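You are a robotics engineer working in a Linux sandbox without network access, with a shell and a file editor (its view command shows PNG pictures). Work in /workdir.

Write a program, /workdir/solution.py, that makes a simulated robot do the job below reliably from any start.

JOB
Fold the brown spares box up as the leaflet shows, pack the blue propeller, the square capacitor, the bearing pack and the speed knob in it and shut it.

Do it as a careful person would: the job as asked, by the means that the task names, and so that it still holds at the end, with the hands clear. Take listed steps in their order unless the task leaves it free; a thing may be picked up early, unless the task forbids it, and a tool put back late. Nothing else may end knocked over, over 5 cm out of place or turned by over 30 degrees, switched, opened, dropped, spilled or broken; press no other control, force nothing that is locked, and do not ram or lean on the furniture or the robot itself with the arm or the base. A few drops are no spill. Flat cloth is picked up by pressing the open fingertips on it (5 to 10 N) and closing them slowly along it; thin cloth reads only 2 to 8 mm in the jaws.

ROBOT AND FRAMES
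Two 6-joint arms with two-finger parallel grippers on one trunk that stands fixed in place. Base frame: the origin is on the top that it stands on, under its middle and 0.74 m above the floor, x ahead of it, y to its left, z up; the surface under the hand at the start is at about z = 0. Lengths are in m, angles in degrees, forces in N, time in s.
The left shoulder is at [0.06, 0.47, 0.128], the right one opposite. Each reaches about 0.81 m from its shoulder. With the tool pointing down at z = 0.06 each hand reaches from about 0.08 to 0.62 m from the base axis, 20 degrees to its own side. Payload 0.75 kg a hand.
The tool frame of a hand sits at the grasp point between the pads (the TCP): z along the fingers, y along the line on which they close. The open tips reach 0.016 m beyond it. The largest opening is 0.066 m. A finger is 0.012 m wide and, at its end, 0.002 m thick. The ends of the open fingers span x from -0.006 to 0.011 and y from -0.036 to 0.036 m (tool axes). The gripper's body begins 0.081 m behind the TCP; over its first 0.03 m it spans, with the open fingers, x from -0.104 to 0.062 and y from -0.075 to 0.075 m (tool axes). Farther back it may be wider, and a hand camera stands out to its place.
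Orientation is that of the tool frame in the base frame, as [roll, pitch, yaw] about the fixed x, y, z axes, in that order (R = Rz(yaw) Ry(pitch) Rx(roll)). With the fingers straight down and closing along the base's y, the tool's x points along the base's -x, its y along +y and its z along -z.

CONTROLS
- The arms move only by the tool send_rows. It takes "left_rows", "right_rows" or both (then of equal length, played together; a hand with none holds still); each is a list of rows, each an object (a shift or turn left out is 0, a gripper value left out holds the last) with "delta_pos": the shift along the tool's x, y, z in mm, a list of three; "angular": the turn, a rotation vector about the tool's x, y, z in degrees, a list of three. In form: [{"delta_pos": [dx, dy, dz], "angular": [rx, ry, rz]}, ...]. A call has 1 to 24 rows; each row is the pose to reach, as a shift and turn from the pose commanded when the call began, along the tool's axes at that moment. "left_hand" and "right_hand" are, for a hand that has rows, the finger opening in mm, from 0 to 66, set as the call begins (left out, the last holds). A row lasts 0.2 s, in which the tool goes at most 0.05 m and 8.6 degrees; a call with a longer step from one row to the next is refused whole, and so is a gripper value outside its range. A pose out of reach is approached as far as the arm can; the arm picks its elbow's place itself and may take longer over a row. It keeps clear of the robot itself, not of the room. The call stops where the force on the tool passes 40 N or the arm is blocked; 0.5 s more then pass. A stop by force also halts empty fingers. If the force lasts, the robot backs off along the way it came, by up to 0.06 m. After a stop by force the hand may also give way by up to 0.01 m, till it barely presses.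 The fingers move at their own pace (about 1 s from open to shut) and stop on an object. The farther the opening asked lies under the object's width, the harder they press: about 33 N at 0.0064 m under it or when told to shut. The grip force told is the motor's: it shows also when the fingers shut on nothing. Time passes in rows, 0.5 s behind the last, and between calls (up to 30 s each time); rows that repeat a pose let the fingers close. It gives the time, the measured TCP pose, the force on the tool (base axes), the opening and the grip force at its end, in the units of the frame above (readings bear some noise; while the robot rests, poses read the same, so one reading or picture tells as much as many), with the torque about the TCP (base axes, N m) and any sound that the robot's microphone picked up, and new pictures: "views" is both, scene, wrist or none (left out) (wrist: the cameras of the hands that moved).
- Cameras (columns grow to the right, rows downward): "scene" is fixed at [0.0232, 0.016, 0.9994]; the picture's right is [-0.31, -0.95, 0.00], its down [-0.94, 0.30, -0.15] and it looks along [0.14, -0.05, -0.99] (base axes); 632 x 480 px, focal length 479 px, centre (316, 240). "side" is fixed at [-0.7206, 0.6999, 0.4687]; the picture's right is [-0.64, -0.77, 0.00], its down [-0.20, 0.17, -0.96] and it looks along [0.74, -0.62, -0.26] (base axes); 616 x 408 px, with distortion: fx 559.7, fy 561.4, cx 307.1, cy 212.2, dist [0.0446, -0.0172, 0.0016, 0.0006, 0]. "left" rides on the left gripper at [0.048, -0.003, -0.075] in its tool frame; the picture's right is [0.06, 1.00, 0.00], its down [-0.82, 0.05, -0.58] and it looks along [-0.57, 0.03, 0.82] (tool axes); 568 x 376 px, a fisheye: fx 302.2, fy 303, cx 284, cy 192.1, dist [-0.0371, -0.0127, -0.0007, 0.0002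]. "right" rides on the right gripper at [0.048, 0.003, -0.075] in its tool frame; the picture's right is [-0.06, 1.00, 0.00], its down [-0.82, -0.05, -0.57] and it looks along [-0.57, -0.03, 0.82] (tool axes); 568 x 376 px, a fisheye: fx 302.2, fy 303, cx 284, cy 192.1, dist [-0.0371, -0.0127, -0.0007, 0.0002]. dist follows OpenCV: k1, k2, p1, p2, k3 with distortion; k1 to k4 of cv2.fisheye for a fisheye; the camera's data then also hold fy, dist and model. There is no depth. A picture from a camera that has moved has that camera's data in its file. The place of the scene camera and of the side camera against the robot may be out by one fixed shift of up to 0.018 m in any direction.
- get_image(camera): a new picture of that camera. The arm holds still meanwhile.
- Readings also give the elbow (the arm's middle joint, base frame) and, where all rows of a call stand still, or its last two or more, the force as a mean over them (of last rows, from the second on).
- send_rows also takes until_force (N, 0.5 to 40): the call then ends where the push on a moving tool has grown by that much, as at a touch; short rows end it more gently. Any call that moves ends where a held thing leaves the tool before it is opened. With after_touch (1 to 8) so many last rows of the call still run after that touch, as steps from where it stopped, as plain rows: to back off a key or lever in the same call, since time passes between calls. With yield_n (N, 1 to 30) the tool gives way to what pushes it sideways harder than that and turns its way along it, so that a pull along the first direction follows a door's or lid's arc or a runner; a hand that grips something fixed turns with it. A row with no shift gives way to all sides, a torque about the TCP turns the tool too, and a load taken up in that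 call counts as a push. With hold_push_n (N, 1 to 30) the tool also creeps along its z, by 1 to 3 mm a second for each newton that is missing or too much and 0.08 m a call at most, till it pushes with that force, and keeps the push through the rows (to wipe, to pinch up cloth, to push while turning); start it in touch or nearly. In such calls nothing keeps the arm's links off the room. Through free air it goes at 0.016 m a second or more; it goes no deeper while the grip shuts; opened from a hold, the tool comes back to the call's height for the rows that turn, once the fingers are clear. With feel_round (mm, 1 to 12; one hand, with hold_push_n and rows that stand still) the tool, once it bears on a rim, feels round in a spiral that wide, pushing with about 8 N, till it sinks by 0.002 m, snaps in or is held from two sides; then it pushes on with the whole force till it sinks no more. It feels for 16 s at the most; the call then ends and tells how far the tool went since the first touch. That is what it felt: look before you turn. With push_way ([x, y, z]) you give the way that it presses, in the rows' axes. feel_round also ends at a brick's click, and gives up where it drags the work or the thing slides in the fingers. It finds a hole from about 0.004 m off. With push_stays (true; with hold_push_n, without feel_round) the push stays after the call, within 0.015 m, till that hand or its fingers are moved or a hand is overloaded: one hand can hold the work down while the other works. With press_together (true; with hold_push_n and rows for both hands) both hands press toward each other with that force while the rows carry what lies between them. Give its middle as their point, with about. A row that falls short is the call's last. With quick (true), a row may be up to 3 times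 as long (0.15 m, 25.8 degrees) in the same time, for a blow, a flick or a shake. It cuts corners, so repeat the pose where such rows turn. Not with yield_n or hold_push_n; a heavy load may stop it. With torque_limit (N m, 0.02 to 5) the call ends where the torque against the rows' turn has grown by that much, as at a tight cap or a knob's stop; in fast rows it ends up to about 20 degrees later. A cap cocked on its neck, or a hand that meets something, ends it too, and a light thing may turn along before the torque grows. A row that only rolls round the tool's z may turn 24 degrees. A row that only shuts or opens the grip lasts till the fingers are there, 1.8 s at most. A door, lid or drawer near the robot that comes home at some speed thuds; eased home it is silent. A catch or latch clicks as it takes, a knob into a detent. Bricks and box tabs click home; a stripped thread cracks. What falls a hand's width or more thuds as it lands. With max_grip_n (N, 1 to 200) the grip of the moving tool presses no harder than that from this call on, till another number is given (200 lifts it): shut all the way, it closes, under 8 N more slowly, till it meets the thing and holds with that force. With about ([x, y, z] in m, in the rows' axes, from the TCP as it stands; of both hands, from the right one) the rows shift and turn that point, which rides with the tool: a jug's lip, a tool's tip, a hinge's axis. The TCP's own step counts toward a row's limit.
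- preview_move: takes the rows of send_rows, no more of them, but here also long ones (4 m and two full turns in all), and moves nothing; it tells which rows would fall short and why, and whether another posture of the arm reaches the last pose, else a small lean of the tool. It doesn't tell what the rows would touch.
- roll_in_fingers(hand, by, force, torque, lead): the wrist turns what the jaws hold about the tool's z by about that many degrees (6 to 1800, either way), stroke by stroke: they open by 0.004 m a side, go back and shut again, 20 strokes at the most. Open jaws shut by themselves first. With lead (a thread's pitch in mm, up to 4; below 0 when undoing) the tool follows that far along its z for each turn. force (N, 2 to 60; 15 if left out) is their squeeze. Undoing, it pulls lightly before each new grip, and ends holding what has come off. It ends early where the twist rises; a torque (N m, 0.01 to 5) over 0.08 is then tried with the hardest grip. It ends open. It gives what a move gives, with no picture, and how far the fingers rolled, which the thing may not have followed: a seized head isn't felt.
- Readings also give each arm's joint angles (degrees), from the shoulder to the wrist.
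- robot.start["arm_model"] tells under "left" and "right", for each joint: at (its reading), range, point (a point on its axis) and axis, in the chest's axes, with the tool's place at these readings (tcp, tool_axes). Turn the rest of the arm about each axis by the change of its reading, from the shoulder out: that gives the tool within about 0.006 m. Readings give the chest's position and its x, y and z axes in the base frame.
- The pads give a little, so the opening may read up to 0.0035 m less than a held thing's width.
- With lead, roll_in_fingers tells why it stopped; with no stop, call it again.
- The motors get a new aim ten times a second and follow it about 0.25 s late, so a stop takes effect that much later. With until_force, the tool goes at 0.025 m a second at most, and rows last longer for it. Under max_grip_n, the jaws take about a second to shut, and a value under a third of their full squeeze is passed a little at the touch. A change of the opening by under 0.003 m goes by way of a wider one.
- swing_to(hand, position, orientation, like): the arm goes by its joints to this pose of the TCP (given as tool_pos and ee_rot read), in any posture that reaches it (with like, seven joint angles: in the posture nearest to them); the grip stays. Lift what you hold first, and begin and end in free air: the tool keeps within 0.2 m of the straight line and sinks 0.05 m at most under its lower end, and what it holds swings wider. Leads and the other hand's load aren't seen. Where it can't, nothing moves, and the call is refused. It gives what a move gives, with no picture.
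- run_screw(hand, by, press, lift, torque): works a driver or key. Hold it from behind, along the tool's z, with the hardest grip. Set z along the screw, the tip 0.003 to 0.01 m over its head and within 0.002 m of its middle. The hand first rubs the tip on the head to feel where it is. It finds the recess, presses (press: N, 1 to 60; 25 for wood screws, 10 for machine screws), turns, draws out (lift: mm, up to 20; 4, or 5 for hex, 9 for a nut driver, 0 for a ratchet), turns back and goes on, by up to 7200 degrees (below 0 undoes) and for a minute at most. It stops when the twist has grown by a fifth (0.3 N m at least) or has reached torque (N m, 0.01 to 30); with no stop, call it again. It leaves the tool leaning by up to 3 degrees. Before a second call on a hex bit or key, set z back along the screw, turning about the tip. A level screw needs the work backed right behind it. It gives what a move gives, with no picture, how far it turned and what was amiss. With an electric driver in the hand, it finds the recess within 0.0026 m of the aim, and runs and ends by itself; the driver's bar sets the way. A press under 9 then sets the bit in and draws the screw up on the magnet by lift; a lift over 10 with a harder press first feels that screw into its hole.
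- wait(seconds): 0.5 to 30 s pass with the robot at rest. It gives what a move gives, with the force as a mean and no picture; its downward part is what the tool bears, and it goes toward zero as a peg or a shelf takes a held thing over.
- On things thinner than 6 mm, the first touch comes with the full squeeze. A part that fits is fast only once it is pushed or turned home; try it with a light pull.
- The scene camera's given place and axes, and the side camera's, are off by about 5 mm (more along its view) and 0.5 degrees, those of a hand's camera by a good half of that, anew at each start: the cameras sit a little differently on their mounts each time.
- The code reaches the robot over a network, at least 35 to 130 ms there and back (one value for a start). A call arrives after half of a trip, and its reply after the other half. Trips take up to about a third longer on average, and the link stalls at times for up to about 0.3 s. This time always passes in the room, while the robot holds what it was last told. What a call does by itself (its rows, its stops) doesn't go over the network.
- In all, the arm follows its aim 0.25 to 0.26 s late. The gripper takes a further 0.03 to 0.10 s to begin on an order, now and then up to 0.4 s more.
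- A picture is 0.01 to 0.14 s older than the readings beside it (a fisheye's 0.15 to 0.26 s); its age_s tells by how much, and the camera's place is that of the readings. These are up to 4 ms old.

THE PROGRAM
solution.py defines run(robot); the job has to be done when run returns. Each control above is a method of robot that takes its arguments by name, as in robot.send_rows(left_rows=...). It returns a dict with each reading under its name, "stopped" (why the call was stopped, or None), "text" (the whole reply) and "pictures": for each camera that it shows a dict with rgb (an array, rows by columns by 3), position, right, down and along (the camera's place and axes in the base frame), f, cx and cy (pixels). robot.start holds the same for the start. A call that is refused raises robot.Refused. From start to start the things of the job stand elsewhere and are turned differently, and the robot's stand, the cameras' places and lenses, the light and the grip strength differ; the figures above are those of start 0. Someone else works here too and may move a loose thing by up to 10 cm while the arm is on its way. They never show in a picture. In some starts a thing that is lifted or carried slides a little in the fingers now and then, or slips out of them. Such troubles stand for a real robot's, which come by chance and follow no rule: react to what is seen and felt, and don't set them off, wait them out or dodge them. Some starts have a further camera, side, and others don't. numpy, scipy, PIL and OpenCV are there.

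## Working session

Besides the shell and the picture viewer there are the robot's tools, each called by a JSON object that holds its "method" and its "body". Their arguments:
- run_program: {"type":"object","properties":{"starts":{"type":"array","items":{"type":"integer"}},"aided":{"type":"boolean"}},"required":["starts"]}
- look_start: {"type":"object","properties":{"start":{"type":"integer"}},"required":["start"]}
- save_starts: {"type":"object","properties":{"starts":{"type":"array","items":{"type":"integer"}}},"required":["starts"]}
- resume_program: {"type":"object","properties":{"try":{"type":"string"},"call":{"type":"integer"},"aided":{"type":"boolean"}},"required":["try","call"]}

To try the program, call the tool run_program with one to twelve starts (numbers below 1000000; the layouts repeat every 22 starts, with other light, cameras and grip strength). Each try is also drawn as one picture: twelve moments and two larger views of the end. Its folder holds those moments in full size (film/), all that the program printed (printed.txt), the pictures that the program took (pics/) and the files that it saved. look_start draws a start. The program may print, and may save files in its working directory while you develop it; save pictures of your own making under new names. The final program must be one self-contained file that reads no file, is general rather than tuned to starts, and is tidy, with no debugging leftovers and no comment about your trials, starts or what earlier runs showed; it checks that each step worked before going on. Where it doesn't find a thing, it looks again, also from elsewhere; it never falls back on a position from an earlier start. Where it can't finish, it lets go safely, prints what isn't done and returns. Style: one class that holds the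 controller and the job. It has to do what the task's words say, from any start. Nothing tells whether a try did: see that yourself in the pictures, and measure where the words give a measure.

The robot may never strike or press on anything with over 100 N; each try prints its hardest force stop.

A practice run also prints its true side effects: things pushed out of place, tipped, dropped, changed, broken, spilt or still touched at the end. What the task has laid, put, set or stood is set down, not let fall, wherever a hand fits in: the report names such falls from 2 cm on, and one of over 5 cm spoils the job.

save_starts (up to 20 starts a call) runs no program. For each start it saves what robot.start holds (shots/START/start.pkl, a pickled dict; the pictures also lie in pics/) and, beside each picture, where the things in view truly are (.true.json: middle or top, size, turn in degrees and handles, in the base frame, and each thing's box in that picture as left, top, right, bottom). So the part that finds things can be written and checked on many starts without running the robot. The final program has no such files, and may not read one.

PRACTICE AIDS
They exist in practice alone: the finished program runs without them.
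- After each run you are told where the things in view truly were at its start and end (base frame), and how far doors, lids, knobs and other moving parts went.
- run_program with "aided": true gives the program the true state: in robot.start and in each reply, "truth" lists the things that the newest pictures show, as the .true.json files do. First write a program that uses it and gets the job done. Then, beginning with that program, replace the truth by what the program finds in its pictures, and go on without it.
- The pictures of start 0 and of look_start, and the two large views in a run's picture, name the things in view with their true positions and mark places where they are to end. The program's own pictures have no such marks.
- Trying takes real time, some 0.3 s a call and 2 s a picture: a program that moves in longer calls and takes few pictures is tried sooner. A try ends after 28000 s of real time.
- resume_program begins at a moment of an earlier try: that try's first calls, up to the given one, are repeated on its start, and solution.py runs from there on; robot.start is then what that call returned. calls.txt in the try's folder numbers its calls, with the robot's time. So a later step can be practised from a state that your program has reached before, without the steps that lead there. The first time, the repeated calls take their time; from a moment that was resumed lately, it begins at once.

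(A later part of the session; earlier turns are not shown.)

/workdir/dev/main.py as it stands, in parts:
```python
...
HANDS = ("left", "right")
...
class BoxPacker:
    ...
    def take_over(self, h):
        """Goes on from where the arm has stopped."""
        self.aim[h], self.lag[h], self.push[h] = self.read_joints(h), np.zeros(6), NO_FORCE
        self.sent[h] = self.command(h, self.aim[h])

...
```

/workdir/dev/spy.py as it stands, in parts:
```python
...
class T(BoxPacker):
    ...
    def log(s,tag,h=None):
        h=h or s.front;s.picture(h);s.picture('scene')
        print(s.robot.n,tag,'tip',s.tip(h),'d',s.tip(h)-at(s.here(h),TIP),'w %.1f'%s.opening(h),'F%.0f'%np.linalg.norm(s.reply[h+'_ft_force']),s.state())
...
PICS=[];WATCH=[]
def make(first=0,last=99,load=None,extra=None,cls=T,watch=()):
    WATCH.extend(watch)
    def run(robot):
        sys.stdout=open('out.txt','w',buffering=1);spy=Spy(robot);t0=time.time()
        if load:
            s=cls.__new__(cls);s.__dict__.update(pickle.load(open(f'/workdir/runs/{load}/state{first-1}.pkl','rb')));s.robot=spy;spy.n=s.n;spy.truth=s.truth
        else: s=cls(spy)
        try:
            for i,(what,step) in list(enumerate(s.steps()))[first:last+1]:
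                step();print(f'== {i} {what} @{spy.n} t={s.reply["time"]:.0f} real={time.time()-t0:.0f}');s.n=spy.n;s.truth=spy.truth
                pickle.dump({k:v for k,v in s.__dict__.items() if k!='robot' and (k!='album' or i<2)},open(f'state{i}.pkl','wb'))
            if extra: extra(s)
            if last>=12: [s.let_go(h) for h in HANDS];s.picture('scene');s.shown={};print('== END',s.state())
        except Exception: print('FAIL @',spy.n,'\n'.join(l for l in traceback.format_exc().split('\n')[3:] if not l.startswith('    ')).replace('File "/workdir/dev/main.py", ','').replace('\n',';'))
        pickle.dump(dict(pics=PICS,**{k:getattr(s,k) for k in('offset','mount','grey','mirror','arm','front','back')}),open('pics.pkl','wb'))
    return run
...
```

View /workdir/view/b.png

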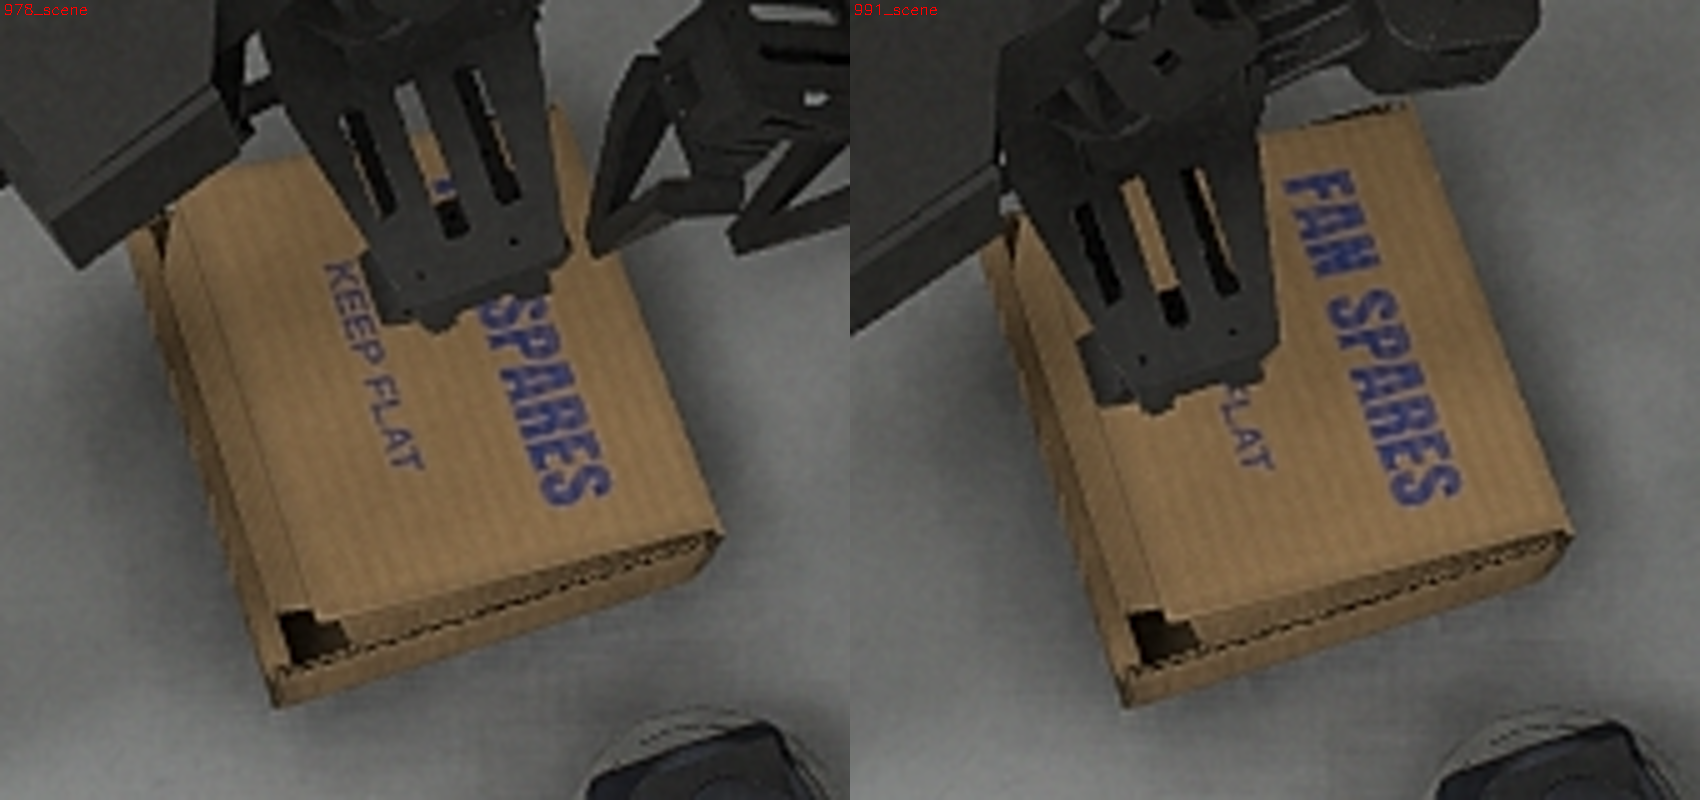

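View /workdir/view/a.png

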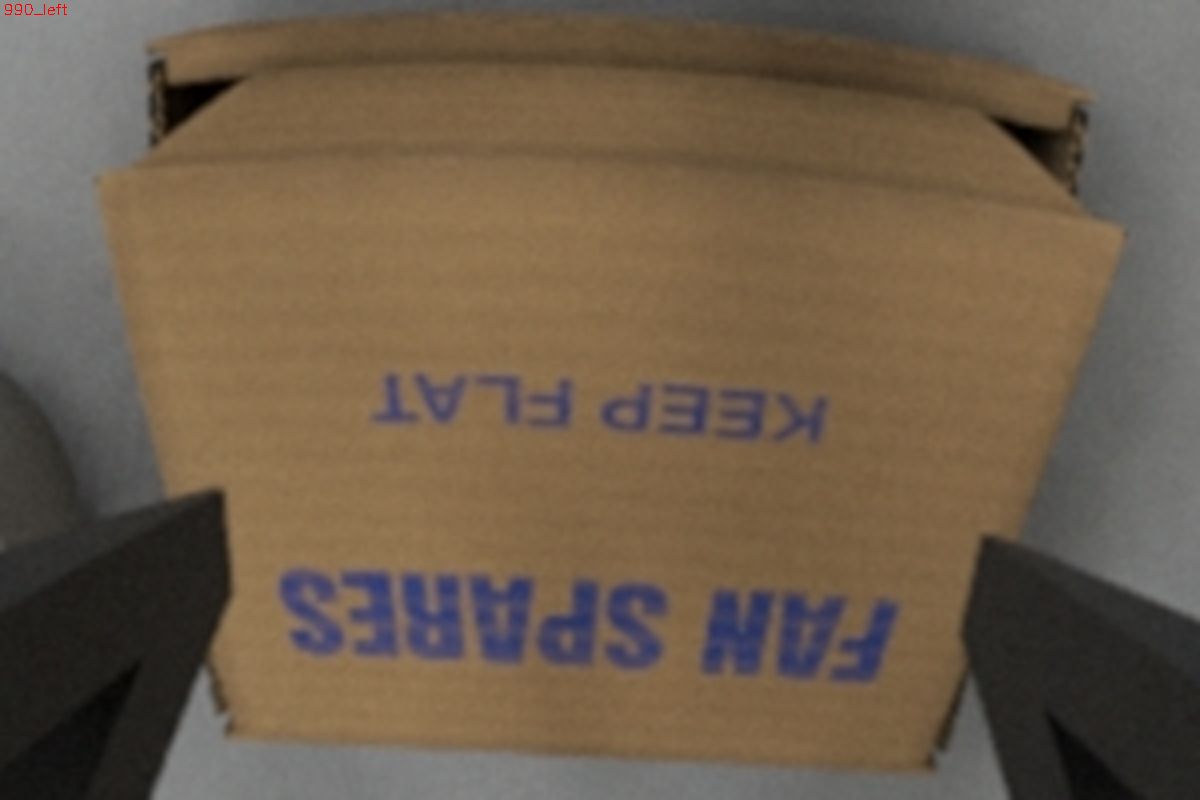

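```bash
cd /workdir && tools/m "0,13,watch=['shut_lid','roll_inner_wall','lock_front_wall']" && cat solution.py
```

```text
import sys;sys.path.insert(0,'/workdir/dev')
from spy import *
run=make(0,13,watch=['shut_lid','roll_inner_wall','lock_front_wall'])
```

{"method": "run_program", "body": {"starts": [151,147], "aided": true}}

```text
start 151: the program ran to its end; ended at 1480 s after 1038 calls; force stops 0; side effects: none; picture: runs/087_start151/film.png
truly, at the start (base frame, m): brown spares box middle [0.171, -0.1, 0.002], turned 157.0 degrees; blue propeller middle [0.342, 0.261, 0.01], turned 103.0 degrees; brown spares box inside top [0.171, -0.101, 0.003], turned 157.0 degrees; square capacitor middle [0.369, 0.151, 0.009], turned -81.0 degrees; bearing pack middle [0.066, 0.211, 0.009], turned -20.0 degrees; speed knob middle [0.152, 0.255, 0.009], turned 121.0 degrees; brown spares box left front ear middle [0.315, -0.047, 0.002], turned to -0.0 degrees (shut 90.0, open 0.0); brown spares box wall top middle [0.224, 0.02, 0.002], turned to -0.0 degrees (shut 90.0, open 0.0); brown spares box inner wall middle [0.234, 0.045, 0.002], turned to 0.0 degrees (shut 90.0, open 0.0); brown spares box front wall middle [0.213, -0.005, 0.002], turned to -0.0 degrees (shut 90.0, open 0.0); leaflet middle [0.461, -0.124, 0.133], turned -97.0 degrees; brown spares box left side middle [0.273, -0.144, 0.002], turned to 0.0 degrees (shut 90.0, open 0.0); brown spares box right front ear middle [0.112, 0.041, 0.002], turned to -0.0 degrees (shut 90.0, open 0.0); brown spares box right side middle [0.07, -0.055, 0.002], turned to 0.0 degrees (shut 90.0, open 0.0); brown spares box left back ear middle [0.232, -0.238, 0.002], turned to 0.0 degrees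 (shut 90.0, open 0.0); brown spares box back wall middle [0.13, -0.194, 0.002], turned to -0.0 degrees (shut 90.0, open 0.0)
truly, at the end (base frame, m): brown spares box middle [0.184, 0.035, 0.002], turned 178.0 degrees; blue propeller middle [0.149, 0.032, 0.013], turned -125.0 degrees; brown spares box inside top [0.184, 0.033, 0.003], turned 178.0 degrees; square capacitor middle [0.238, 0.055, 0.012], turned 1.0 degrees; bearing pack middle [0.235, 0.008, 0.012], turned -3.0 degrees; speed knob middle [0.187, 0.079, 0.012], turned 120.0 degrees; marker pen middle [0.53, 0.4, 0.009], turned -78.0 degrees; brown spares box wall top middle [0.186, 0.111, 0.05], turned to 90.9 degrees (shut 90.0, open 0.0); leaflet middle [0.461, -0.124, 0.133], turned -97.0 degrees; brown spares box left front ear middle [0.243, 0.109, 0.026], turned to 89.6 degrees (shut 90.0, open 0.0); brown spares box front wall middle [0.186, 0.114, 0.026], turned to 89.4 degrees (shut 90.0, open 0.0); brown spares box inner wall middle [0.186, 0.107, 0.026], turned to 88.2 degrees (shut 90.0, open 0.0); brown spares box lid flap middle [0.186, 0.103, 0.024], turned to 85.3 degrees (shut 90.0, open 0.0); brown spares box right front ear middle [0.129, 0.112, 0.026], turned to 89.6 degrees (shut 90.0, open 0.0); desk calendar middle [0.61, 0.26, 0.065], turned -98.0 degrees; brown spares box left back ear middle [0.242, -0.042, 0.026], turned to 91.8 degrees (shut 90.0, open 0.0)
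truly, parts that move: brown spares box left front ear turns from 90 (shut) to 0 (open) degrees: -0 at the start, -10.1 to 157.9 on the way, 89.6 at the end; brown spares box wall top turns from 90 (shut) to 0 (open) degrees: -0 at the start, -0.2 to 98.8 on the way, 90.9 at the end; brown spares box inner wall turns from 90 (shut) to 0 (open) degrees: 0 at the start, 0 to 110.2 on the way, 88.2 at the end; brown spares box front wall turns from 90 (shut) to 0 (open) degrees: -0 at the start, -0.1 to 90.7 on the way, 89.4 at the end; brown spares box left side turns from 90 (shut) to 0 (open) degrees: 0 at the start, 0 to 139.4 on the way, 89.8 at the end; brown spares box right front ear turns from 90 (shut) to 0 (open) degrees: -0 at the start, -12.1 to 159.3 on the way, 89.6 at the end; brown spares box right side turns from 90 (shut) to 0 (open) degrees: 0 at the start, 0 to 140.4 on the way, 89.8 at the end; brown spares box left back ear turns from 90 (shut) to 0 (open) degrees: 0 at the start, -10.1 to 157.2 on the way, 91.8 at the end

start 147: the program ran to its end; ended at 1395 s after 1000 calls; force stops 0; side effects: none; picture: runs/087_start147/film.png
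truly, at the start (base frame, m): brown spares box middle [0.169, 0.018, 0.002], turned 166.0 degrees; blue propeller middle [0.237, 0.228, 0.01], turned -94.0 degrees; brown spares box inside top [0.169, 0.016, 0.003], turned 166.0 degrees; square capacitor middle [0.368, 0.314, 0.009], turned -68.0 degrees; bearing pack middle [0.109, 0.307, 0.009], turned 100.0 degrees; speed knob middle [0.403, 0.221, 0.009], turned 118.0 degrees; brown spares box left side middle [0.277, -0.008, 0.002], turned to 0.0 degrees (shut 90.0, open 0.0); brown spares box left front ear middle [0.301, 0.094, 0.002], turned to -0.0 degrees (shut 90.0, open 0.0); brown spares box left back ear middle [0.252, -0.108, 0.002], turned to 0.0 degrees (shut 90.0, open 0.0); brown spares box front wall middle [0.193, 0.118, 0.002], turned to -0.0 degrees (shut 90.0, open 0.0); brown spares box back wall middle [0.145, -0.082, 0.002], turned to -0.0 degrees (shut 90.0, open 0.0); brown spares box wall top middle [0.2, 0.145, 0.002], turned to -0.0 degrees (shut 90.0, open 0.0); brown spares box inner wall middle [0.206, 0.171, 0.002], turned to -0.0 degrees (shut 90.0, open 0.0); leaflet middle [0.467, -0.189, 0.133], turned -97.0 degrees; brown spares box left lid wing middle [0.219, -0.204, 0.002], turned to 0.0 degrees (shut 90.0, open 0.0); brown spares box right side middle [0.062, 0.044, 0.002], turned to 0.0 degrees (shut 90.0, open 0.0)
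truly, at the end (base frame, m): brown spares box middle [0.179, 0.031, 0.002], turned 179.0 degrees; blue propeller middle [0.151, 0.026, 0.013], turned -2.0 degrees; brown spares box inside top [0.179, 0.029, 0.003], turned 179.0 degrees; square capacitor middle [0.234, 0.054, 0.012], turned -1.0 degrees; bearing pack middle [0.228, 0.003, 0.012], turned 178.0 degrees; speed knob middle [0.182, 0.076, 0.012], turned 117.0 degrees; leaflet middle [0.467, -0.189, 0.133], turned -97.0 degrees; marker pen middle [0.53, 0.4, 0.009], turned -78.0 degrees; brown spares box wall top middle [0.181, 0.107, 0.05], turned to 90.9 degrees (shut 90.0, open 0.0); brown spares box left front ear middle [0.239, 0.105, 0.026], turned to 89.6 degrees (shut 90.0, open 0.0); brown spares box front wall middle [0.181, 0.11, 0.026], turned to 89.4 degrees (shut 90.0, open 0.0); brown spares box inner wall middle [0.181, 0.103, 0.026], turned to 88.2 degrees (shut 90.0, open 0.0); brown spares box lid flap middle [0.181, 0.099, 0.024], turned to 84.9 degrees (shut 90.0, open 0.0); desk calendar middle [0.61, 0.26, 0.065], turned -98.0 degrees; brown spares box left back ear middle [0.237, -0.046, 0.026], turned to 90.5 degrees (shut 90.0, open 0.0); brown spares box back wall middle [0.177, -0.049, 0.026], turned to 87.7 degrees (shut 90.0, open 0.0)
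truly, parts that move: brown spares box left side turns from 90 (shut) to 0 (open) degrees: 0 at the start, 0 to 139.7 on the way, 89.7 at the end; brown spares box left front ear turns from 90 (shut) to 0 (open) degrees: -0 at the start, -10.7 to 158.8 on the way, 89.6 at the end; brown spares box left back ear turns from 90 (shut) to 0 (open) degrees: 0 at the start, -10.7 to 156 on the way, 90.5 at the end; brown spares box front wall turns from 90 (shut) to 0 (open) degrees: -0 at the start, -0.1 to 90.6 on the way, 89.4 at the end; brown spares box back wall turns from 90 (shut) to 0 (open) degrees: -0 at the start, -0.7 to 90.6 on the way, 87.7 at the end; brown spares box wall top turns from 90 (shut) to 0 (open) degrees: -0 at the start, -0.2 to 98.9 on the way, 90.9 at the end; brown spares box inner wall turns from 90 (shut) to 0 (open) degrees: -0 at the start, -0 to 110.5 on the way, 88.2 at the end; brown spares box left lid wing turns from 90 (shut) to 0 (open) degrees: 0 at the start, 0 to 152.8 on the way, 90.6 at the end
```

```bash
cd /workdir && for s in 151 147; do echo "#### $s"; sed -n '/^== 5/,/^== 6/p;/^== 11/,$p' runs/087_start$s/out.txt | cut -c1-170; done
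```

```text
#### 151
== 5 fold the front wall up @473 t=701 real=1216
481 paused tip [  -0.1 -118.5   25.5] d [-0.1  3.3  4.5] w 11.5 F7 err [1.  2.7 0.8] WT=76 IW=8 FW=29
490 survey [98 97] front~37 rim~45 err [1.1 3.3 0.8] WT=43 IW=1
495 roll_inner_wall:1083 tip [  1.3 -67.9  61.2] d [ 1.3 -0.9  1.3] w 48.0 F4 err [1.1 3.3 0.8] WT=53 FW=85
498 roll_inner_wall:1086 tip [  0.5 -63.3  55.3] d [ 0.5 -0.  -0.4] w 48.3 F5 err [1.1 3.3 0.8] WT=62 IW=7 FW=88
501 roll_inner_wall:1086 tip [  0.8 -60.7  44.7] d [ 0.8 -0.5 -0.7] w 48.3 F5 err [1.1 3.3 0.8] fFE=98 WT=81 IW=10 fS=88 nFE=97 nS=88
504 roll_inner_wall:1086 tip [  0.7 -63.5  34.7] d [ 0.7 -1.4 -0.4] w 48.0 F6 err [1.  3.3 0.8] fFE=95 WT=98 IW=16 FW=91 fS=91 nFE=95 nS=91
507 roll_inner_wall:1090 tip [  0.2 -61.4  34.7] d [ 0.2  0.7 -0.4] w 41.6 F3 err [1.  3.2 0.8] 
510 roll_inner_wall:1091 tip [  0.1 -61.   31.6] d [ 0.1  0.4 -0.4] w 41.0 F7 err [1.  3.3 0.8] IW=23
513 roll_inner_wall:1090 tip [ -0.  -61.2  31.4] d [-0.   0.3 -0.6] w 39.0 F7 err [1.  3.2 0.8] 
516 roll_inner_wall:1091 tip [  0.1 -62.6  24.9] d [ 0.1  0.9 -1.3] w 37.4 F6 err [1.  3.3 0.8] IW=36
519 roll_inner_wall:1090 tip [  0.2 -64.9  23.4] d [ 0.2 -1.4 -2.8] w 32.0 F5 err [1.  3.2 0.8] IW=42
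   TEXT 520 ['stopped in row 1 (left hand): the held thing left the tool; the commanded pose is now the '] all:1127/lock_front_wall:1111/roll_inner_wall:1091 [-0.7, -1.2,
523 roll_inner_wall:1091 tip [ -0.1 -65.   19.7] d [-0.1  1.  -1.6] w 32.0 F5 err [1.  3.  0.7] IW=46
526 roll_inner_wall:1090 tip [ -0.1 -67.5  17.1] d [-0.1 -1.5 -4.1] w 27.2 F5 err [1.  3.1 0.7] fFE=92 IW=55 nFE=92
529 roll_inner_wall:1091 tip [ -0.4 -67.9  13.3] d [-0.4  0.8 -4.4] w 27.2 F6 err [1.  3.  0.7] IW=58
532 roll_inner_wall:1092 tip [ -0.3 -67.6  12.1] d [-0.3  1.4 -1.9] w 27.2 F7 err [1.  3.  0.7] 
535 roll_inner_wall:1093 tip [ -0.2 -72.9  13.9] d [-0.2  2.1  2.9] w 14.4 F3 err [1.1 3.1 0.8] WT=70 IW=103 fS=88 nS=88
538 paused tip [ -0.1 -75.9  13.8] d [-0.1 -0.9  2.8] w 8.3 F3 err [1.1 3.  0.7] IW=110
538 card? the rolled front wall w 8.3
541 lock_front_wall:1113 tip [  0.2 -75.3  13.8] d [ 0.2 -0.3  2.8] w 12.5 F2 err [1.1 2.9 0.7] WT=75 IW=104
544 lock_front_wall:1114 tip [ -0.8 -76.6  27.3] d [-0.8 -0.8 -2.7] w 12.5 F5 err [1.1 2.9 0.7] 
547 lock_front_wall:1115 tip [ -0.8 -76.1  27.6] d [-0.8 -0.3 -2.4] w 9.0 F8 err [1.1 2.9 0.6] 
   TEXT 548 ['heard: click, click'] finish_front_wall:1127/lock_front_wall:1116
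550 lock_front_wall:1116 tip [ -2.4 -76.1  14.4] d [-2.4 -0.3 -7.6] w 9.6 F13 err [1.1 3.  0.7] WT=83 IW=98
553 lock_front_wall:1117 tip [ -2.6 -75.4  20.5] d [-2.6  0.4 -7.5] w 9.3 F8 err [1.1 3.2 0.7] tilt2 
556 lock_front_wall:1118 tip [ -3.4 -75.5  20.8] d [-3.4  0.3 -7.2] w 30.1 F2 err [1.2 2.7 0.7] 
567 survey [96 97] front~89 err [0.9 3.4 0.8] WT=90 IW=89
== 6 roll the inner wall in @567 t=794 real=1419
== 11 pack the spares @949 t=1369 real=2119
957 survey [96 98] err [0.4 2.8 0.8] BW=28
960 shut_lid:1295 tip [ -0.1 227.9 271.3] d [-0.1 -2.1  1.3] w 0.0 F3 err [0.4 2.8 0.8] 
970 shut_lid:1299 tip [ -0.8 -78.1  48. ] d [-0.8 -0.   1. ] w 10.6 F5 err [0.6 2.7 0.8] WT=91 IW=89
973 shut_lid:1300 tip [ -0.8 -78.6  46.7] d [-0.8 -0.5 -0.4] w 12.8 F16 err [0.6 2.6 0.8] 
976 shut_lid:1301 tip [  0.1 248.   70. ] d [ 0.1 -0.  -0.2] w 0.0 F4 err [0.5 3.  0.8] 
979 shut_lid:1302 tip [  1.4  46.2 124.9] d [ 1.4 -0.9  2.9] w 0.0 F4 err [0.5 2.8 0.7] BW=91 LID=25
982 shut_lid:1303 tip [ 1.1 74.7 68.5] d [ 1.1 -2.6  3.9] w 65.9 F4 err [0.7 2.9 0.7] LID=39
985 shut_lid:1304 tip [ 2.  58.9 55.1] d [2.  0.5 0.8] w 65.6 F7 err [0.8 2.8 0.6] LID=62
988 shut_lid:1305 tip [ -1.  -78.   47.5] d [-1.   0.1  0.5] w 11.2 F5 err [0.8 2.8 0.7] 
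991 shut_lid:1306 tip [  -0.  -101.6   83.4] d [-0.  -0.5  0.4] w 10.2 F2 err [1.1 3.6 0.9] 
994 shut_lid:1307 tip [ 1.9 56.3 50.2] d [ 1.9 -0.7  1. ] w 65.9 F4 err [1.1 3.8 0.9] LID=69
997 shut_lid:1308 tip [ -2.1 -67.   81.7] d [-2.1 -0.9 -0.3] w 9.6 F9 err [1.1 3.9 0.9] FL=110
1000 shut_lid:1309 tip [ -1.  -70.3  57.9] d [-1.   0.7  1.8] w 9.3 F5 err [1.1 3.7 0.9] LID=79
1003 shut_lid:1310 tip [  -0.2 -103.3   76.1] d [-0.2 -0.3  0. ] w 10.2 F6 err [1.1 3.9 0.9] FL=96
1006 shut_lid:1311 tip [ 1.1 54.6 31.5] d [ 1.1 -0.3 -0.1] w 65.9 F5 err [1.1 3.8 0.9] FL=86 LID=93
1009 paused tip [ 0.8 54.7 30.3] d [ 0.8 -0.2 -1.4] w 65.9 F7 err [1.5 3.7 0.6] BW=88
1015 paused tip [  1.5 230.5 272.9] d [1.5 0.5 2.9] w 65.9 F2 err [2.1 4.  0.2] 
1021 survey [92 98] back~87 lid~88 err [0.7 2.7 0.7] 
1026 survey [96 98] lid~92 err [1.2 3.1 0.6] 
== 12 shut the lid @1026 t=1463 real=2242
== 13 take the hands away @1031 t=1473 real=2248
== END err [1.5 3.  0.5] fFE=90 WT=91 IW=88 FW=89 nFE=90 fBE=92 FL=85
#### 147
== 5 fold the front wall up @407 t=606 real=1054
415 paused tip [  -0.9 -118.9   24.6] d [-0.9  2.9  3.6] w 11.1 F5 err [ 2.3 -1.1  0.3] FW=28 WT=75 IW=10
424 survey [98 98] front~37 rim~45 err [ 1.8 -0.5  0.2] WT=42 IW=1
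429 roll_inner_wall:1083 tip [ -0.2 -68.1  60.9] d [-0.2 -1.2  1.1] w 47.9 F4 err [ 1.9 -0.6  0.3] FW=85 WT=52
432 roll_inner_wall:1086 tip [ -0.6 -63.   54.8] d [-0.6  0.3 -0.9] w 48.3 F6 err [ 1.9 -0.5  0.3] WT=63 IW=6
435 roll_inner_wall:1086 tip [ -0.5 -61.   45.2] d [-0.5 -0.8 -0.2] w 48.3 F5 err [ 2.  -0.5  0.3] fS=88 fFE=97 FW=89 WT=81 IW=10 nS=88
438 roll_inner_wall:1086 tip [ -0.7 -63.7  34.5] d [-0.7 -1.7 -0.6] w 48.1 F6 err [ 2.  -0.5  0.3] fS=92 WT=98 IW=16 nS=91
441 roll_inner_wall:1090 tip [ -0.5 -60.9  34.9] d [-0.5  1.2 -0.2] w 41.5 F4 err [ 2.  -0.5  0.3] 
444 roll_inner_wall:1091 tip [ -0.3 -62.   31.4] d [-0.3 -0.5 -0.5] w 41.1 F6 err [ 2.  -0.5  0.3] fFE=94 IW=25
447 roll_inner_wall:1090 tip [ -0.6 -61.   31.2] d [-0.6  0.5 -0.8] w 38.4 F5 err [ 2.  -0.4  0.3] 
450 roll_inner_wall:1091 tip [ -0.1 -62.   27. ] d [-0.1  1.4  0.8] w 37.2 F7 err [ 2.1 -0.5  0.3] IW=32
453 roll_inner_wall:1090 tip [ -0.1 -63.7  24.7] d [-0.1 -0.2 -1.5] w 32.5 F6 err [ 2.  -0.5  0.3] IW=40
   TEXT 454 ['stopped in row 3 (left hand): the held thing left the tool; the commanded pose is now the '] all:1127/lock_front_wall:1111/roll_inner_wall:1091 [-0.7, -0.4,
457 roll_inner_wall:1091 tip [ -0.4 -64.9  20.7] d [-0.4  1.1 -0.6] w 32.0 F4 err [ 2.1 -0.3  0.3] IW=45
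   TEXT 458 ['stopped in row 2 (left hand): the held thing left the tool; the commanded pose is now the '] all:1127/lock_front_wall:1111/roll_inner_wall:1090 [-0.9, -0.1,
461 roll_inner_wall:1090 tip [ -0.4 -67.1  19.1] d [-0.4 -1.1 -2.2] w 27.5 F6 err [2.1 0.  0.3] IW=52 nFE=92
464 roll_inner_wall:1091 tip [ -0.2 -67.5  17.1] d [-0.2  1.1 -0.6] w 27.0 F6 err [ 2.2 -0.   0.3] 
467 roll_inner_wall:1092 tip [ -0.1 -67.3  14. ] d [-0.1  1.8  0. ] w 27.0 F7 err [ 2.2 -0.   0.3] fFE=91 IW=56
470 roll_inner_wall:1093 tip [ -0.5 -72.1  13.5] d [-0.5  2.9  2.5] w 15.6 F4 err [2.  0.  0.4] fS=88 WT=72 IW=99 nS=88
473 paused tip [ -0.3 -75.9  13.7] d [-0.3 -0.9  2.7] w 8.3 F3 err [ 2.  -0.1  0.3] IW=110
473 card? the rolled front wall w 8.3
476 lock_front_wall:1113 tip [  0.3 -76.2  13.7] d [ 0.3 -1.2  2.7] w 12.2 F2 err [ 2.  -0.1  0.3] 
479 lock_front_wall:1114 tip [  0.1 -76.5  28. ] d [ 0.1 -0.7 -2. ] w 12.2 F6 err [ 2.  -0.2  0.3] 
482 lock_front_wall:1115 tip [ -0.1 -75.6  28.1] d [-0.1  0.2 -1.9] w 9.5 F8 err [ 2.  -0.   0.3] 
   TEXT 483 ['heard: click, click'] finish_front_wall:1127/lock_front_wall:1116
485 lock_front_wall:1116 tip [ -0.4 -76.1  15.8] d [-0.4 -0.3 -6.2] w 9.5 F15 err [ 2.  -0.   0.4] WT=84 IW=97
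488 lock_front_wall:1117 tip [ -1.1 -75.8  20.9] d [-1.1 -0.  -7.1] w 9.2 F12 err [2.3 0.4 0.5] tilt2 
491 lock_front_wall:1118 tip [ -0.1 -76.   26. ] d [-0.1 -0.2 -2. ] w 30.1 F3 err [2.4 0.1 0.5] 
502 survey [97 97] front~90 err [ 2.  -0.2  0.3] WT=91 IW=88
== 6 roll the inner wall in @502 t=697 real=1256
== 11 pack the spares @911 t=1286 real=2052
916 anchor left [0.6 1.8 4.4] 0.8s _lid:1294/inspect_tray:1149/inspect:911/hover:905/travel:418
919 survey [96 98] err [ 1.4 -1.6  0.3] BW=29
922 shut_lid:1295 tip [ -0.1 227.3 272. ] d [-0.2 -2.8  2. ] w 0.0 F1 err [ 1.4 -1.6  0.3] 
932 shut_lid:1299 tip [ -1.2 -76.7  48.3] d [-1.2  1.4  1.3] w 10.5 F4 err [ 1.3 -1.3  0.3] WT=91 IW=88
935 shut_lid:1300 tip [ -1.2 -77.5  47.2] d [-1.2  0.6  0.1] w 11.7 F18 err [ 1.3 -1.3  0.3] 
938 shut_lid:1301 tip [  0.4 248.3  69.9] d [ 0.4  0.3 -0.3] w 0.0 F3 err [ 1.4 -1.5  0.3] 
941 shut_lid:1302 tip [  2.   46.1 126.3] d [ 2.  -0.9  4.3] w 0.0 F4 err [ 1.3 -1.3  0.3] BW=91 LID=26
944 shut_lid:1303 tip [ 1.4 74.8 68.8] d [ 1.4 -2.6  4.1] w 66.0 F5 err [ 1.3 -1.2  0.3] LID=41
947 shut_lid:1304 tip [ 2.4 59.9 54.8] d [2.4 1.5 0.6] w 65.8 F7 err [ 1.4 -1.2  0.4] LID=61
950 shut_lid:1305 tip [ -1.6 -77.4  48.1] d [-1.6  0.7  1.1] w 10.5 F4 err [ 1.4 -0.9  0.4] 
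953 shut_lid:1306 tip [  -0.2 -101.4   83.4] d [-0.2 -0.3  0.4] w 9.5 F4 err [1.7 0.9 0.1] 
956 shut_lid:1307 tip [ 2.  56.5 50.7] d [ 2.  -0.6  1.5] w 66.0 F4 err [1.7 0.9 0.1] LID=69
959 shut_lid:1308 tip [ -2.2 -67.   81.5] d [-2.2 -1.  -0.6] w 9.2 F8 err [1.7 0.9 0.1] FL=108
962 shut_lid:1309 tip [ -0.7 -70.4  57.8] d [-0.7  0.7  1.8] w 8.8 F4 err [0.7 1.9 0.1] FL=113 LID=79
965 shut_lid:1310 tip [   0.9 -102.4   76.3] d [0.9 0.7 0.2] w 9.5 F5 err [ 0.7  2.5 -0. ] FL=97
968 shut_lid:1311 tip [-0.  54.5 30.6] d [-0.  -0.4 -1. ] w 66.0 F5 err [ 3.3  1.4 -0.3] FL=87 LID=93
971 paused tip [-0.4 55.3 29.8] d [-0.4  0.4 -1.8] w 66.0 F5 err [ 3.5  1.3 -0.2] 
977 paused tip [  1.7 230.5 273.2] d [1.7 0.5 3.2] w 66.0 F1 err [ 4.5  1.7 -0.6] BW=88
983 survey [94 97] back~86 lid~92 err [ 1.7 -1.8 -0. ] 
988 survey [96 97] lid~93 err [ 2.2 -0.8  0.2] 
== 12 shut the lid @988 t=1378 real=2181
== 13 take the hands away @993 t=1388 real=2187
== END err [ 2.4 -0.8  0.2] fFE=90 fBE=90 FW=89 BW=88 WT=91 IW=88 FL=85
```

```bash
cd /workdir && for s in 151 147; do awk '{d=$2-p; p=$2; if($4=="wait") printf "%s:%.0f ", $1, d}' runs/086_start$s/calls.txt; echo; done
python3 - <<'E'
s=open('/workdir/dev/spy.py').read()
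s=s.replace("def make(first=0,last=99,load=None,extra=None,cls=T,watch=()):","def make(first=0,last=99,load=None,extra=None,cls=T,watch=(),sync=False,pre=None):")
s=s.replace("        else: s=cls(spy)\n        try:\n","        else: s=cls(spy)\n        try:\n            if sync:\n                s.reply=robot.start;spy.n=sync;print({k:v for k,v in s.reply.items() if 'width' in k or 'ft_force' in k})\n                [s.take_over(h) for h in HANDS];s.shown={};s.log('sync');s.log('sync',s.back)\n            if pre: pre(s)\n")
open('/workdir/dev/spy.py','w').write(s)
E
tools/m "12,11,load='087_start151',sync=924"
```

```text
244:5 276:5 278:4 280:5 282:5 292:9 322:5 324:5 326:5 328:5 338:9 361:8 387:8 414:6 432:6 445:8 471:5 506:4 542:8 572:9 625:9 678:8 725:9 747:9 
216:4 218:4 220:4 222:4 232:8 262:4 264:4 266:4 268:4 278:9 301:9 327:8 354:6 372:6 385:9 411:4 446:4 482:8 512:9 565:8 618:8 665:9 687:9 890:16 894:8 
```

{"method": "resume_program", "body": {"try": "086_start151", "call": 924, "aided": true}}

```text
start 151: the program ran to its end; ended at 1467 s after 4 calls; force stops 0; side effects: spares box back is still touched; spares box lid is still touched; picture: runs/088_start151/film.png
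truly, at the start (base frame, m): brown spares box middle [0.171, -0.1, 0.002], turned 157.0 degrees; blue propeller middle [0.342, 0.261, 0.01], turned 103.0 degrees; brown spares box inside top [0.171, -0.101, 0.003], turned 157.0 degrees; square capacitor middle [0.369, 0.151, 0.009], turned -81.0 degrees; bearing pack middle [0.066, 0.211, 0.009], turned -20.0 degrees; speed knob middle [0.152, 0.255, 0.009], turned 121.0 degrees; brown spares box left front ear middle [0.315, -0.047, 0.002], turned to -0.0 degrees (shut 90.0, open 0.0); brown spares box wall top middle [0.224, 0.02, 0.002], turned to -0.0 degrees (shut 90.0, open 0.0); brown spares box inner wall middle [0.234, 0.045, 0.002], turned to 0.0 degrees (shut 90.0, open 0.0); brown spares box front wall middle [0.213, -0.005, 0.002], turned to -0.0 degrees (shut 90.0, open 0.0); leaflet middle [0.461, -0.124, 0.133], turned -97.0 degrees; brown spares box left side middle [0.273, -0.144, 0.002], turned to 0.0 degrees (shut 90.0, open 0.0); brown spares box right front ear middle [0.112, 0.041, 0.002], turned to -0.0 degrees (shut 90.0, open 0.0); brown spares box right side middle [0.07, -0.055, 0.002], turned to 0.0 degrees (shut 90.0, open 0.0); brown spares box left back ear middle [0.232, -0.238, 0.002], turned to 0.0 degrees (shut 90.0, open 0.0); brown spares box back wall middle [0.13, -0.194, 0.002], turned to -0.0 degrees (shut 90.0, open 0.0)
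truly, at the end (base frame, m): brown spares box middle [0.189, 0.04, 0.001], turned 179.0 degrees; blue propeller middle [0.153, 0.036, 0.013], turned -125.0 degrees; brown spares box inside top [0.189, 0.038, 0.003], turned 179.0 degrees; square capacitor middle [0.243, 0.063, 0.012], turned 1.0 degrees; bearing pack middle [0.239, 0.012, 0.012], turned -3.0 degrees; speed knob middle [0.191, 0.085, 0.012], turned 120.0 degrees; brown spares box back wall middle [0.187, -0.04, 0.026], turned to 86.5 degrees (shut 90.0, open 0.0); brown spares box lid middle [0.189, 0.03, 0.068], turned to 78.8 degrees (shut 90.0, open 0.0); brown spares box left back ear middle [0.247, -0.037, 0.026], turned to 89.4 degrees (shut 90.0, open 0.0); brown spares box right back ear middle [0.128, -0.035, 0.026], turned to 89.4 degrees (shut 90.0, open 0.0); brown spares box lid flap middle [0.19, 0.106, 0.068], turned to 89.6 degrees (shut 90.0, open 0.0); brown spares box wall top middle [0.19, 0.116, 0.049], turned to 93.3 degrees (shut 90.0, open 0.0); brown spares box left lid wing middle [0.271, 0.036, 0.051], turned to 90.5 degrees (shut 90.0, open 0.0); brown spares box right lid wing middle [0.107, 0.039, 0.051], turned to 89.8 degrees (shut 90.0, open 0.0); brown spares box front wall middle [0.19, 0.119, 0.026], turned to 89.4 degrees (shut 90.0, open 0.0); brown spares box left side middle [0.276, 0.039, 0.026], turned to 89.6 degrees (shut 90.0, open 0.0)
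truly, parts that move: brown spares box left front ear turns from 90 (shut) to 0 (open) degrees: -0 at the start, -9.5 to 158.7 on the way, 89.6 at the end; brown spares box wall top turns from 90 (shut) to 0 (open) degrees: -0 at the start, -0.2 to 98.8 on the way, 93.3 at the end; brown spares box inner wall turns from 90 (shut) to 0 (open) degrees: 0 at the start, 0 to 110.9 on the way, 85.8 at the end; brown spares box front wall turns from 90 (shut) to 0 (open) degrees: -0 at the start, -0.1 to 90.8 on the way, 89.4 at the end; brown spares box left side turns from 90 (shut) to 0 (open) degrees: 0 at the start, 0 to 139.1 on the way, 89.6 at the end; brown spares box right front ear turns from 90 (shut) to 0 (open) degrees: -0 at the start, -11.8 to 159.1 on the way, 89.6 at the end; brown spares box right side turns from 90 (shut) to 0 (open) degrees: 0 at the start, 0 to 140.2 on the way, 89.4 at the end; brown spares box left back ear turns from 90 (shut) to 0 (open) degrees: 0 at the start, -9.5 to 156.9 on the way, 89.4 at the end
```

```bash
cd /workdir && tools/o
```

```text
== 088_start151
{'left_ft_force': [2.6, -4.0, -2.0], 'left_width': 0.023, 'right_ft_force': [-0.3, -6.4, 17.8], 'right_width': 0.0662}
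926 sync tip [  -0.6 -139.5  103.3] d [0. 0. 0.] w 23.0 F5 err [-2.6  9.1  0.6] fFE=90 WT=93 IW=93 FW=89 fS=90 nFE=90 nS=89 fBE=89 BW=86 fW=90 FL=90 LID=79 nW=90 nBE=89
928 sync tip [ 4.3 48.7 45.3] d [0. 0. 0.] w 66.2 F19 err [-2.7  9.2  0.6] 
11:14:40
```

```bash
cd /workdir; tools/m "12,11,load='087_start151',sync=920,pre=lambda s:print(s.place,s.tplace(),{h:at(inv(lying(*s.tplace()))@s.tool(h),TIP) for h in HANDS})"
```

```text
(no output)
```

{"method": "resume_program", "body": {"try": "086_start151", "call": 920, "aided": true}}

```text
start 151: the program ran to its end; ended at 1460 s after 4 calls; force stops 0; side effects: spares box back is still touched; spares box lid is still touched; spares box flap is still touched; picture: runs/089_start151/film.png
truly, at the start (base frame, m): brown spares box middle [0.171, -0.1, 0.002], turned 157.0 degrees; blue propeller middle [0.342, 0.261, 0.01], turned 103.0 degrees; brown spares box inside top [0.171, -0.101, 0.003], turned 157.0 degrees; square capacitor middle [0.369, 0.151, 0.009], turned -81.0 degrees; bearing pack middle [0.066, 0.211, 0.009], turned -20.0 degrees; speed knob middle [0.152, 0.255, 0.009], turned 121.0 degrees; brown spares box left front ear middle [0.315, -0.047, 0.002], turned to -0.0 degrees (shut 90.0, open 0.0); brown spares box wall top middle [0.224, 0.02, 0.002], turned to -0.0 degrees (shut 90.0, open 0.0); brown spares box inner wall middle [0.234, 0.045, 0.002], turned to 0.0 degrees (shut 90.0, open 0.0); brown spares box front wall middle [0.213, -0.005, 0.002], turned to -0.0 degrees (shut 90.0, open 0.0); leaflet middle [0.461, -0.124, 0.133], turned -97.0 degrees; brown spares box left side middle [0.273, -0.144, 0.002], turned to 0.0 degrees (shut 90.0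, open 0.0); brown spares box right front ear middle [0.112, 0.041, 0.002], turned to -0.0 degrees (shut 90.0, open 0.0); brown spares box right side middle [0.07, -0.055, 0.002], turned to 0.0 degrees (shut 90.0, open 0.0); brown spares box left back ear middle [0.232, -0.238, 0.002], turned to 0.0 degrees (shut 90.0, open 0.0); brown spares box back wall middle [0.13, -0.194, 0.002], turned to -0.0 degrees (shut 90.0, open 0.0)
truly, at the end (base frame, m): brown spares box middle [0.186, 0.032, 0.001], turned 179.0 degrees; blue propeller middle [0.151, 0.027, 0.013], turned -125.0 degrees; brown spares box inside top [0.186, 0.03, 0.003], turned 179.0 degrees; square capacitor middle [0.241, 0.055, 0.012], turned 1.0 degrees; bearing pack middle [0.237, 0.004, 0.012], turned -2.0 degrees; speed knob middle [0.188, 0.077, 0.012], turned 121.0 degrees; brown spares box lid flap middle [0.187, 0.097, 0.068], turned to 90.1 degrees (shut 90.0, open 0.0); brown spares box wall top middle [0.187, 0.108, 0.049], turned to 94.6 degrees (shut 90.0, open 0.0); brown spares box back wall middle [0.186, -0.049, 0.025], turned to 86.3 degrees (shut 90.0, open 0.0); brown spares box lid middle [0.186, 0.021, 0.068], turned to 79.0 degrees (shut 90.0, open 0.0); brown spares box front wall middle [0.187, 0.111, 0.026], turned to 89.5 degrees (shut 90.0, open 0.0); brown spares box inner wall middle [0.187, 0.104, 0.025], turned to 85.9 degrees (shut 90.0, open 0.0); brown spares box left back ear middle [0.245, -0.044, 0.026], turned to 92.1 degrees (shut 90.0, open 0.0); brown spares box right back ear middle [0.126, -0.043, 0.026], turned to 92.1 degrees (shut 90.0, open 0.0); brown spares box left front ear middle [0.244, 0.107, 0.026], turned to 89.6 degrees (shut 90.0, open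 0.0); brown spares box right front ear middle [0.13, 0.108, 0.026], turned to 89.6 degrees (shut 90.0, open 0.0)
truly, parts that move: brown spares box left front ear turns from 90 (shut) to 0 (open) degrees: -0 at the start, -9.5 to 158.7 on the way, 89.6 at the end; brown spares box wall top turns from 90 (shut) to 0 (open) degrees: -0 at the start, -0.2 to 98.8 on the way, 94.6 at the end; brown spares box inner wall turns from 90 (shut) to 0 (open) degrees: 0 at the start, 0 to 110.9 on the way, 85.9 at the end; brown spares box front wall turns from 90 (shut) to 0 (open) degrees: -0 at the start, -0.1 to 90.8 on the way, 89.5 at the end; brown spares box left side turns from 90 (shut) to 0 (open) degrees: 0 at the start, 0 to 139.1 on the way, 89.4 at the end; brown spares box right front ear turns from 90 (shut) to 0 (open) degrees: -0 at the start, -11.8 to 159.1 on the way, 89.6 at the end; brown spares box right side turns from 90 (shut) to 0 (open) degrees: 0 at the start, 0 to 140.2 on the way, 89.4 at the end; brown spares box left back ear turns from 90 (shut) to 0 (open) degrees: 0 at the start, -9.5 to 156.9 on the way, 92.1 at the end
```

```bash
cd /workdir && tools/o
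```

```text
== 089_start151
{'left_ft_force': [-7.6, 20.6, 25.1], 'left_width': 0.0106, 'right_ft_force': [-3.2, -29.2, 24.8], 'right_width': 0.0659}
922 sync tip [ -0.6 -65.9  75.8] d [0. 0. 0.] w 10.6 F33 err [-0.3  0.5  1.2] fFE=90 WT=94 IW=86 FW=90 fS=89 nFE=90 nS=89 fBE=93 BW=86 fW=90 FL=90 LID=79 nW=90 nBE=93
924 sync tip [ 2.3 56.6 46.3] d [0. 0. 0.] w 65.9 F38 err [ -8.2 -22.7  22.1] 
[186.1 -31.    1.6] [194.3  -8.3 -20.5] {'left': array([ 24.5, -85.4,  75.8]), 'right': array([-18.9,  29.2,  46.3])}
11:31:20
```

```bash
cd /workdir && tools/m "12,11,load='087_start151',sync=918,pre=lambda s:print(s.place,s.tplace())"
```

```text
(no output)
```

{"method": "resume_program", "body": {"try": "086_start151", "call": 918, "aided": true}}

```text
start 151: the program ran to its end; ended at 1457 s after 4 calls; force stops 0; side effects: spares box back is still touched; spares box lid is still touched; picture: runs/090_start151/film.png
truly, at the start (base frame, m): brown spares box middle [0.171, -0.1, 0.002], turned 157.0 degrees; blue propeller middle [0.342, 0.261, 0.01], turned 103.0 degrees; brown spares box inside top [0.171, -0.101, 0.003], turned 157.0 degrees; square capacitor middle [0.369, 0.151, 0.009], turned -81.0 degrees; bearing pack middle [0.066, 0.211, 0.009], turned -20.0 degrees; speed knob middle [0.152, 0.255, 0.009], turned 121.0 degrees; brown spares box left front ear middle [0.315, -0.047, 0.002], turned to -0.0 degrees (shut 90.0, open 0.0); brown spares box wall top middle [0.224, 0.02, 0.002], turned to -0.0 degrees (shut 90.0, open 0.0); brown spares box inner wall middle [0.234, 0.045, 0.002], turned to 0.0 degrees (shut 90.0, open 0.0); brown spares box front wall middle [0.213, -0.005, 0.002], turned to -0.0 degrees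 (shut 90.0, open 0.0); leaflet middle [0.461, -0.124, 0.133], turned -97.0 degrees; brown spares box left side middle [0.273, -0.144, 0.002], turned to 0.0 degrees (shut 90.0, open 0.0); brown spares box right front ear middle [0.112, 0.041, 0.002], turned to -0.0 degrees (shut 90.0, open 0.0); brown spares box right side middle [0.07, -0.055, 0.002], turned to 0.0 degrees (shut 90.0, open 0.0); brown spares box left back ear middle [0.232, -0.238, 0.002], turned to 0.0 degrees (shut 90.0, open 0.0); brown spares box back wall middle [0.13, -0.194, 0.002], turned to -0.0 degrees (shut 90.0, open 0.0)
truly, at the end (base frame, m): brown spares box middle [0.186, 0.031, 0.002], turned 180.0 degrees; blue propeller middle [0.15, 0.027, 0.013], turned -125.0 degrees; brown spares box inside top [0.186, 0.029, 0.003], turned 180.0 degrees; square capacitor middle [0.24, 0.054, 0.012], turned 1.0 degrees; bearing pack middle [0.236, 0.004, 0.012], turned -2.0 degrees; speed knob middle [0.188, 0.076, 0.012], turned 121.0 degrees; brown spares box back wall middle [0.185, -0.048, 0.026], turned to 90.6 degrees (shut 90.0, open 0.0); brown spares box lid flap middle [0.186, 0.104, 0.077], turned to 75.6 degrees (shut 90.0, open 0.0); brown spares box lid middle [0.186, 0.023, 0.072], turned to 72.1 degrees (shut 90.0, open 0.0); brown spares box wall top middle [0.186, 0.107, 0.05], turned to 90.3 degrees (shut 90.0, open 0.0); brown spares box left back ear middle [0.245, -0.044, 0.026], turned to 93.2 degrees (shut 90.0, open 0.0); brown spares box right back ear middle [0.126, -0.043, 0.026], turned to 93.7 degrees (shut 90.0, open 0.0); brown spares box front wall middle [0.187, 0.11, 0.026], turned to 89.4 degrees (shut 90.0, open 0.0); brown spares box inner wall middle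 [0.186, 0.103, 0.026], turned to 88.8 degrees (shut 90.0, open 0.0); brown spares box left front ear middle [0.244, 0.106, 0.026], turned to 89.6 degrees (shut 90.0, open 0.0); brown spares box right front ear middle [0.129, 0.107, 0.026], turned to 89.6 degrees (shut 90.0, open 0.0)
truly, parts that move: brown spares box left front ear turns from 90 (shut) to 0 (open) degrees: -0 at the start, -9.5 to 158.7 on the way, 89.6 at the end; brown spares box wall top turns from 90 (shut) to 0 (open) degrees: -0 at the start, -0.2 to 98.8 on the way, 90.3 at the end; brown spares box inner wall turns from 90 (shut) to 0 (open) degrees: 0 at the start, 0 to 110.9 on the way, 88.8 at the end; brown spares box front wall turns from 90 (shut) to 0 (open) degrees: -0 at the start, -0.1 to 90.8 on the way, 89.4 at the end; brown spares box left side turns from 90 (shut) to 0 (open) degrees: 0 at the start, 0 to 139.1 on the way, 89.4 at the end; brown spares box right front ear turns from 90 (shut) to 0 (open) degrees: -0 at the start, -11.8 to 159.1 on the way, 89.6 at the end; brown spares box right side turns from 90 (shut) to 0 (open) degrees: 0 at the start, 0 to 140.2 on the way, 89.4 at the end; brown spares box left back ear turns from 90 (shut) to 0 (open) degrees: 0 at the start, -9.5 to 156.9 on the way, 93.2 at the end
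```

```bash
cd /workdir && tools/o; tools/v -n 2 left right
```

```text
== 090_start151
{'left_ft_force': [0.9, -0.2, -3.9], 'left_width': 0.0093, 'right_ft_force': [-0.4, -4.8, 2.9], 'right_width': 0.0659}
920 sync tip [  -0.5 -101.9   83.1] d [0. 0. 0.] w 9.3 F4 err [0.3 0.1 1.2] fFE=90 WT=90 IW=89 FW=89 fS=89 nFE=90 nS=89 fBE=93 BW=91 fW=90 FL=76 LID=72 nW=90 nBE=94
922 sync tip [ 2.5 56.2 49.1] d [0. 0. 0.] w 65.9 F6 err [0.3 0.  1.2] 
[186.1 -31.    1.6] [185.8 -31.    0.5]
11:52:54
/workdir/runs/090_start151 2 (376, 1136, 3)
```

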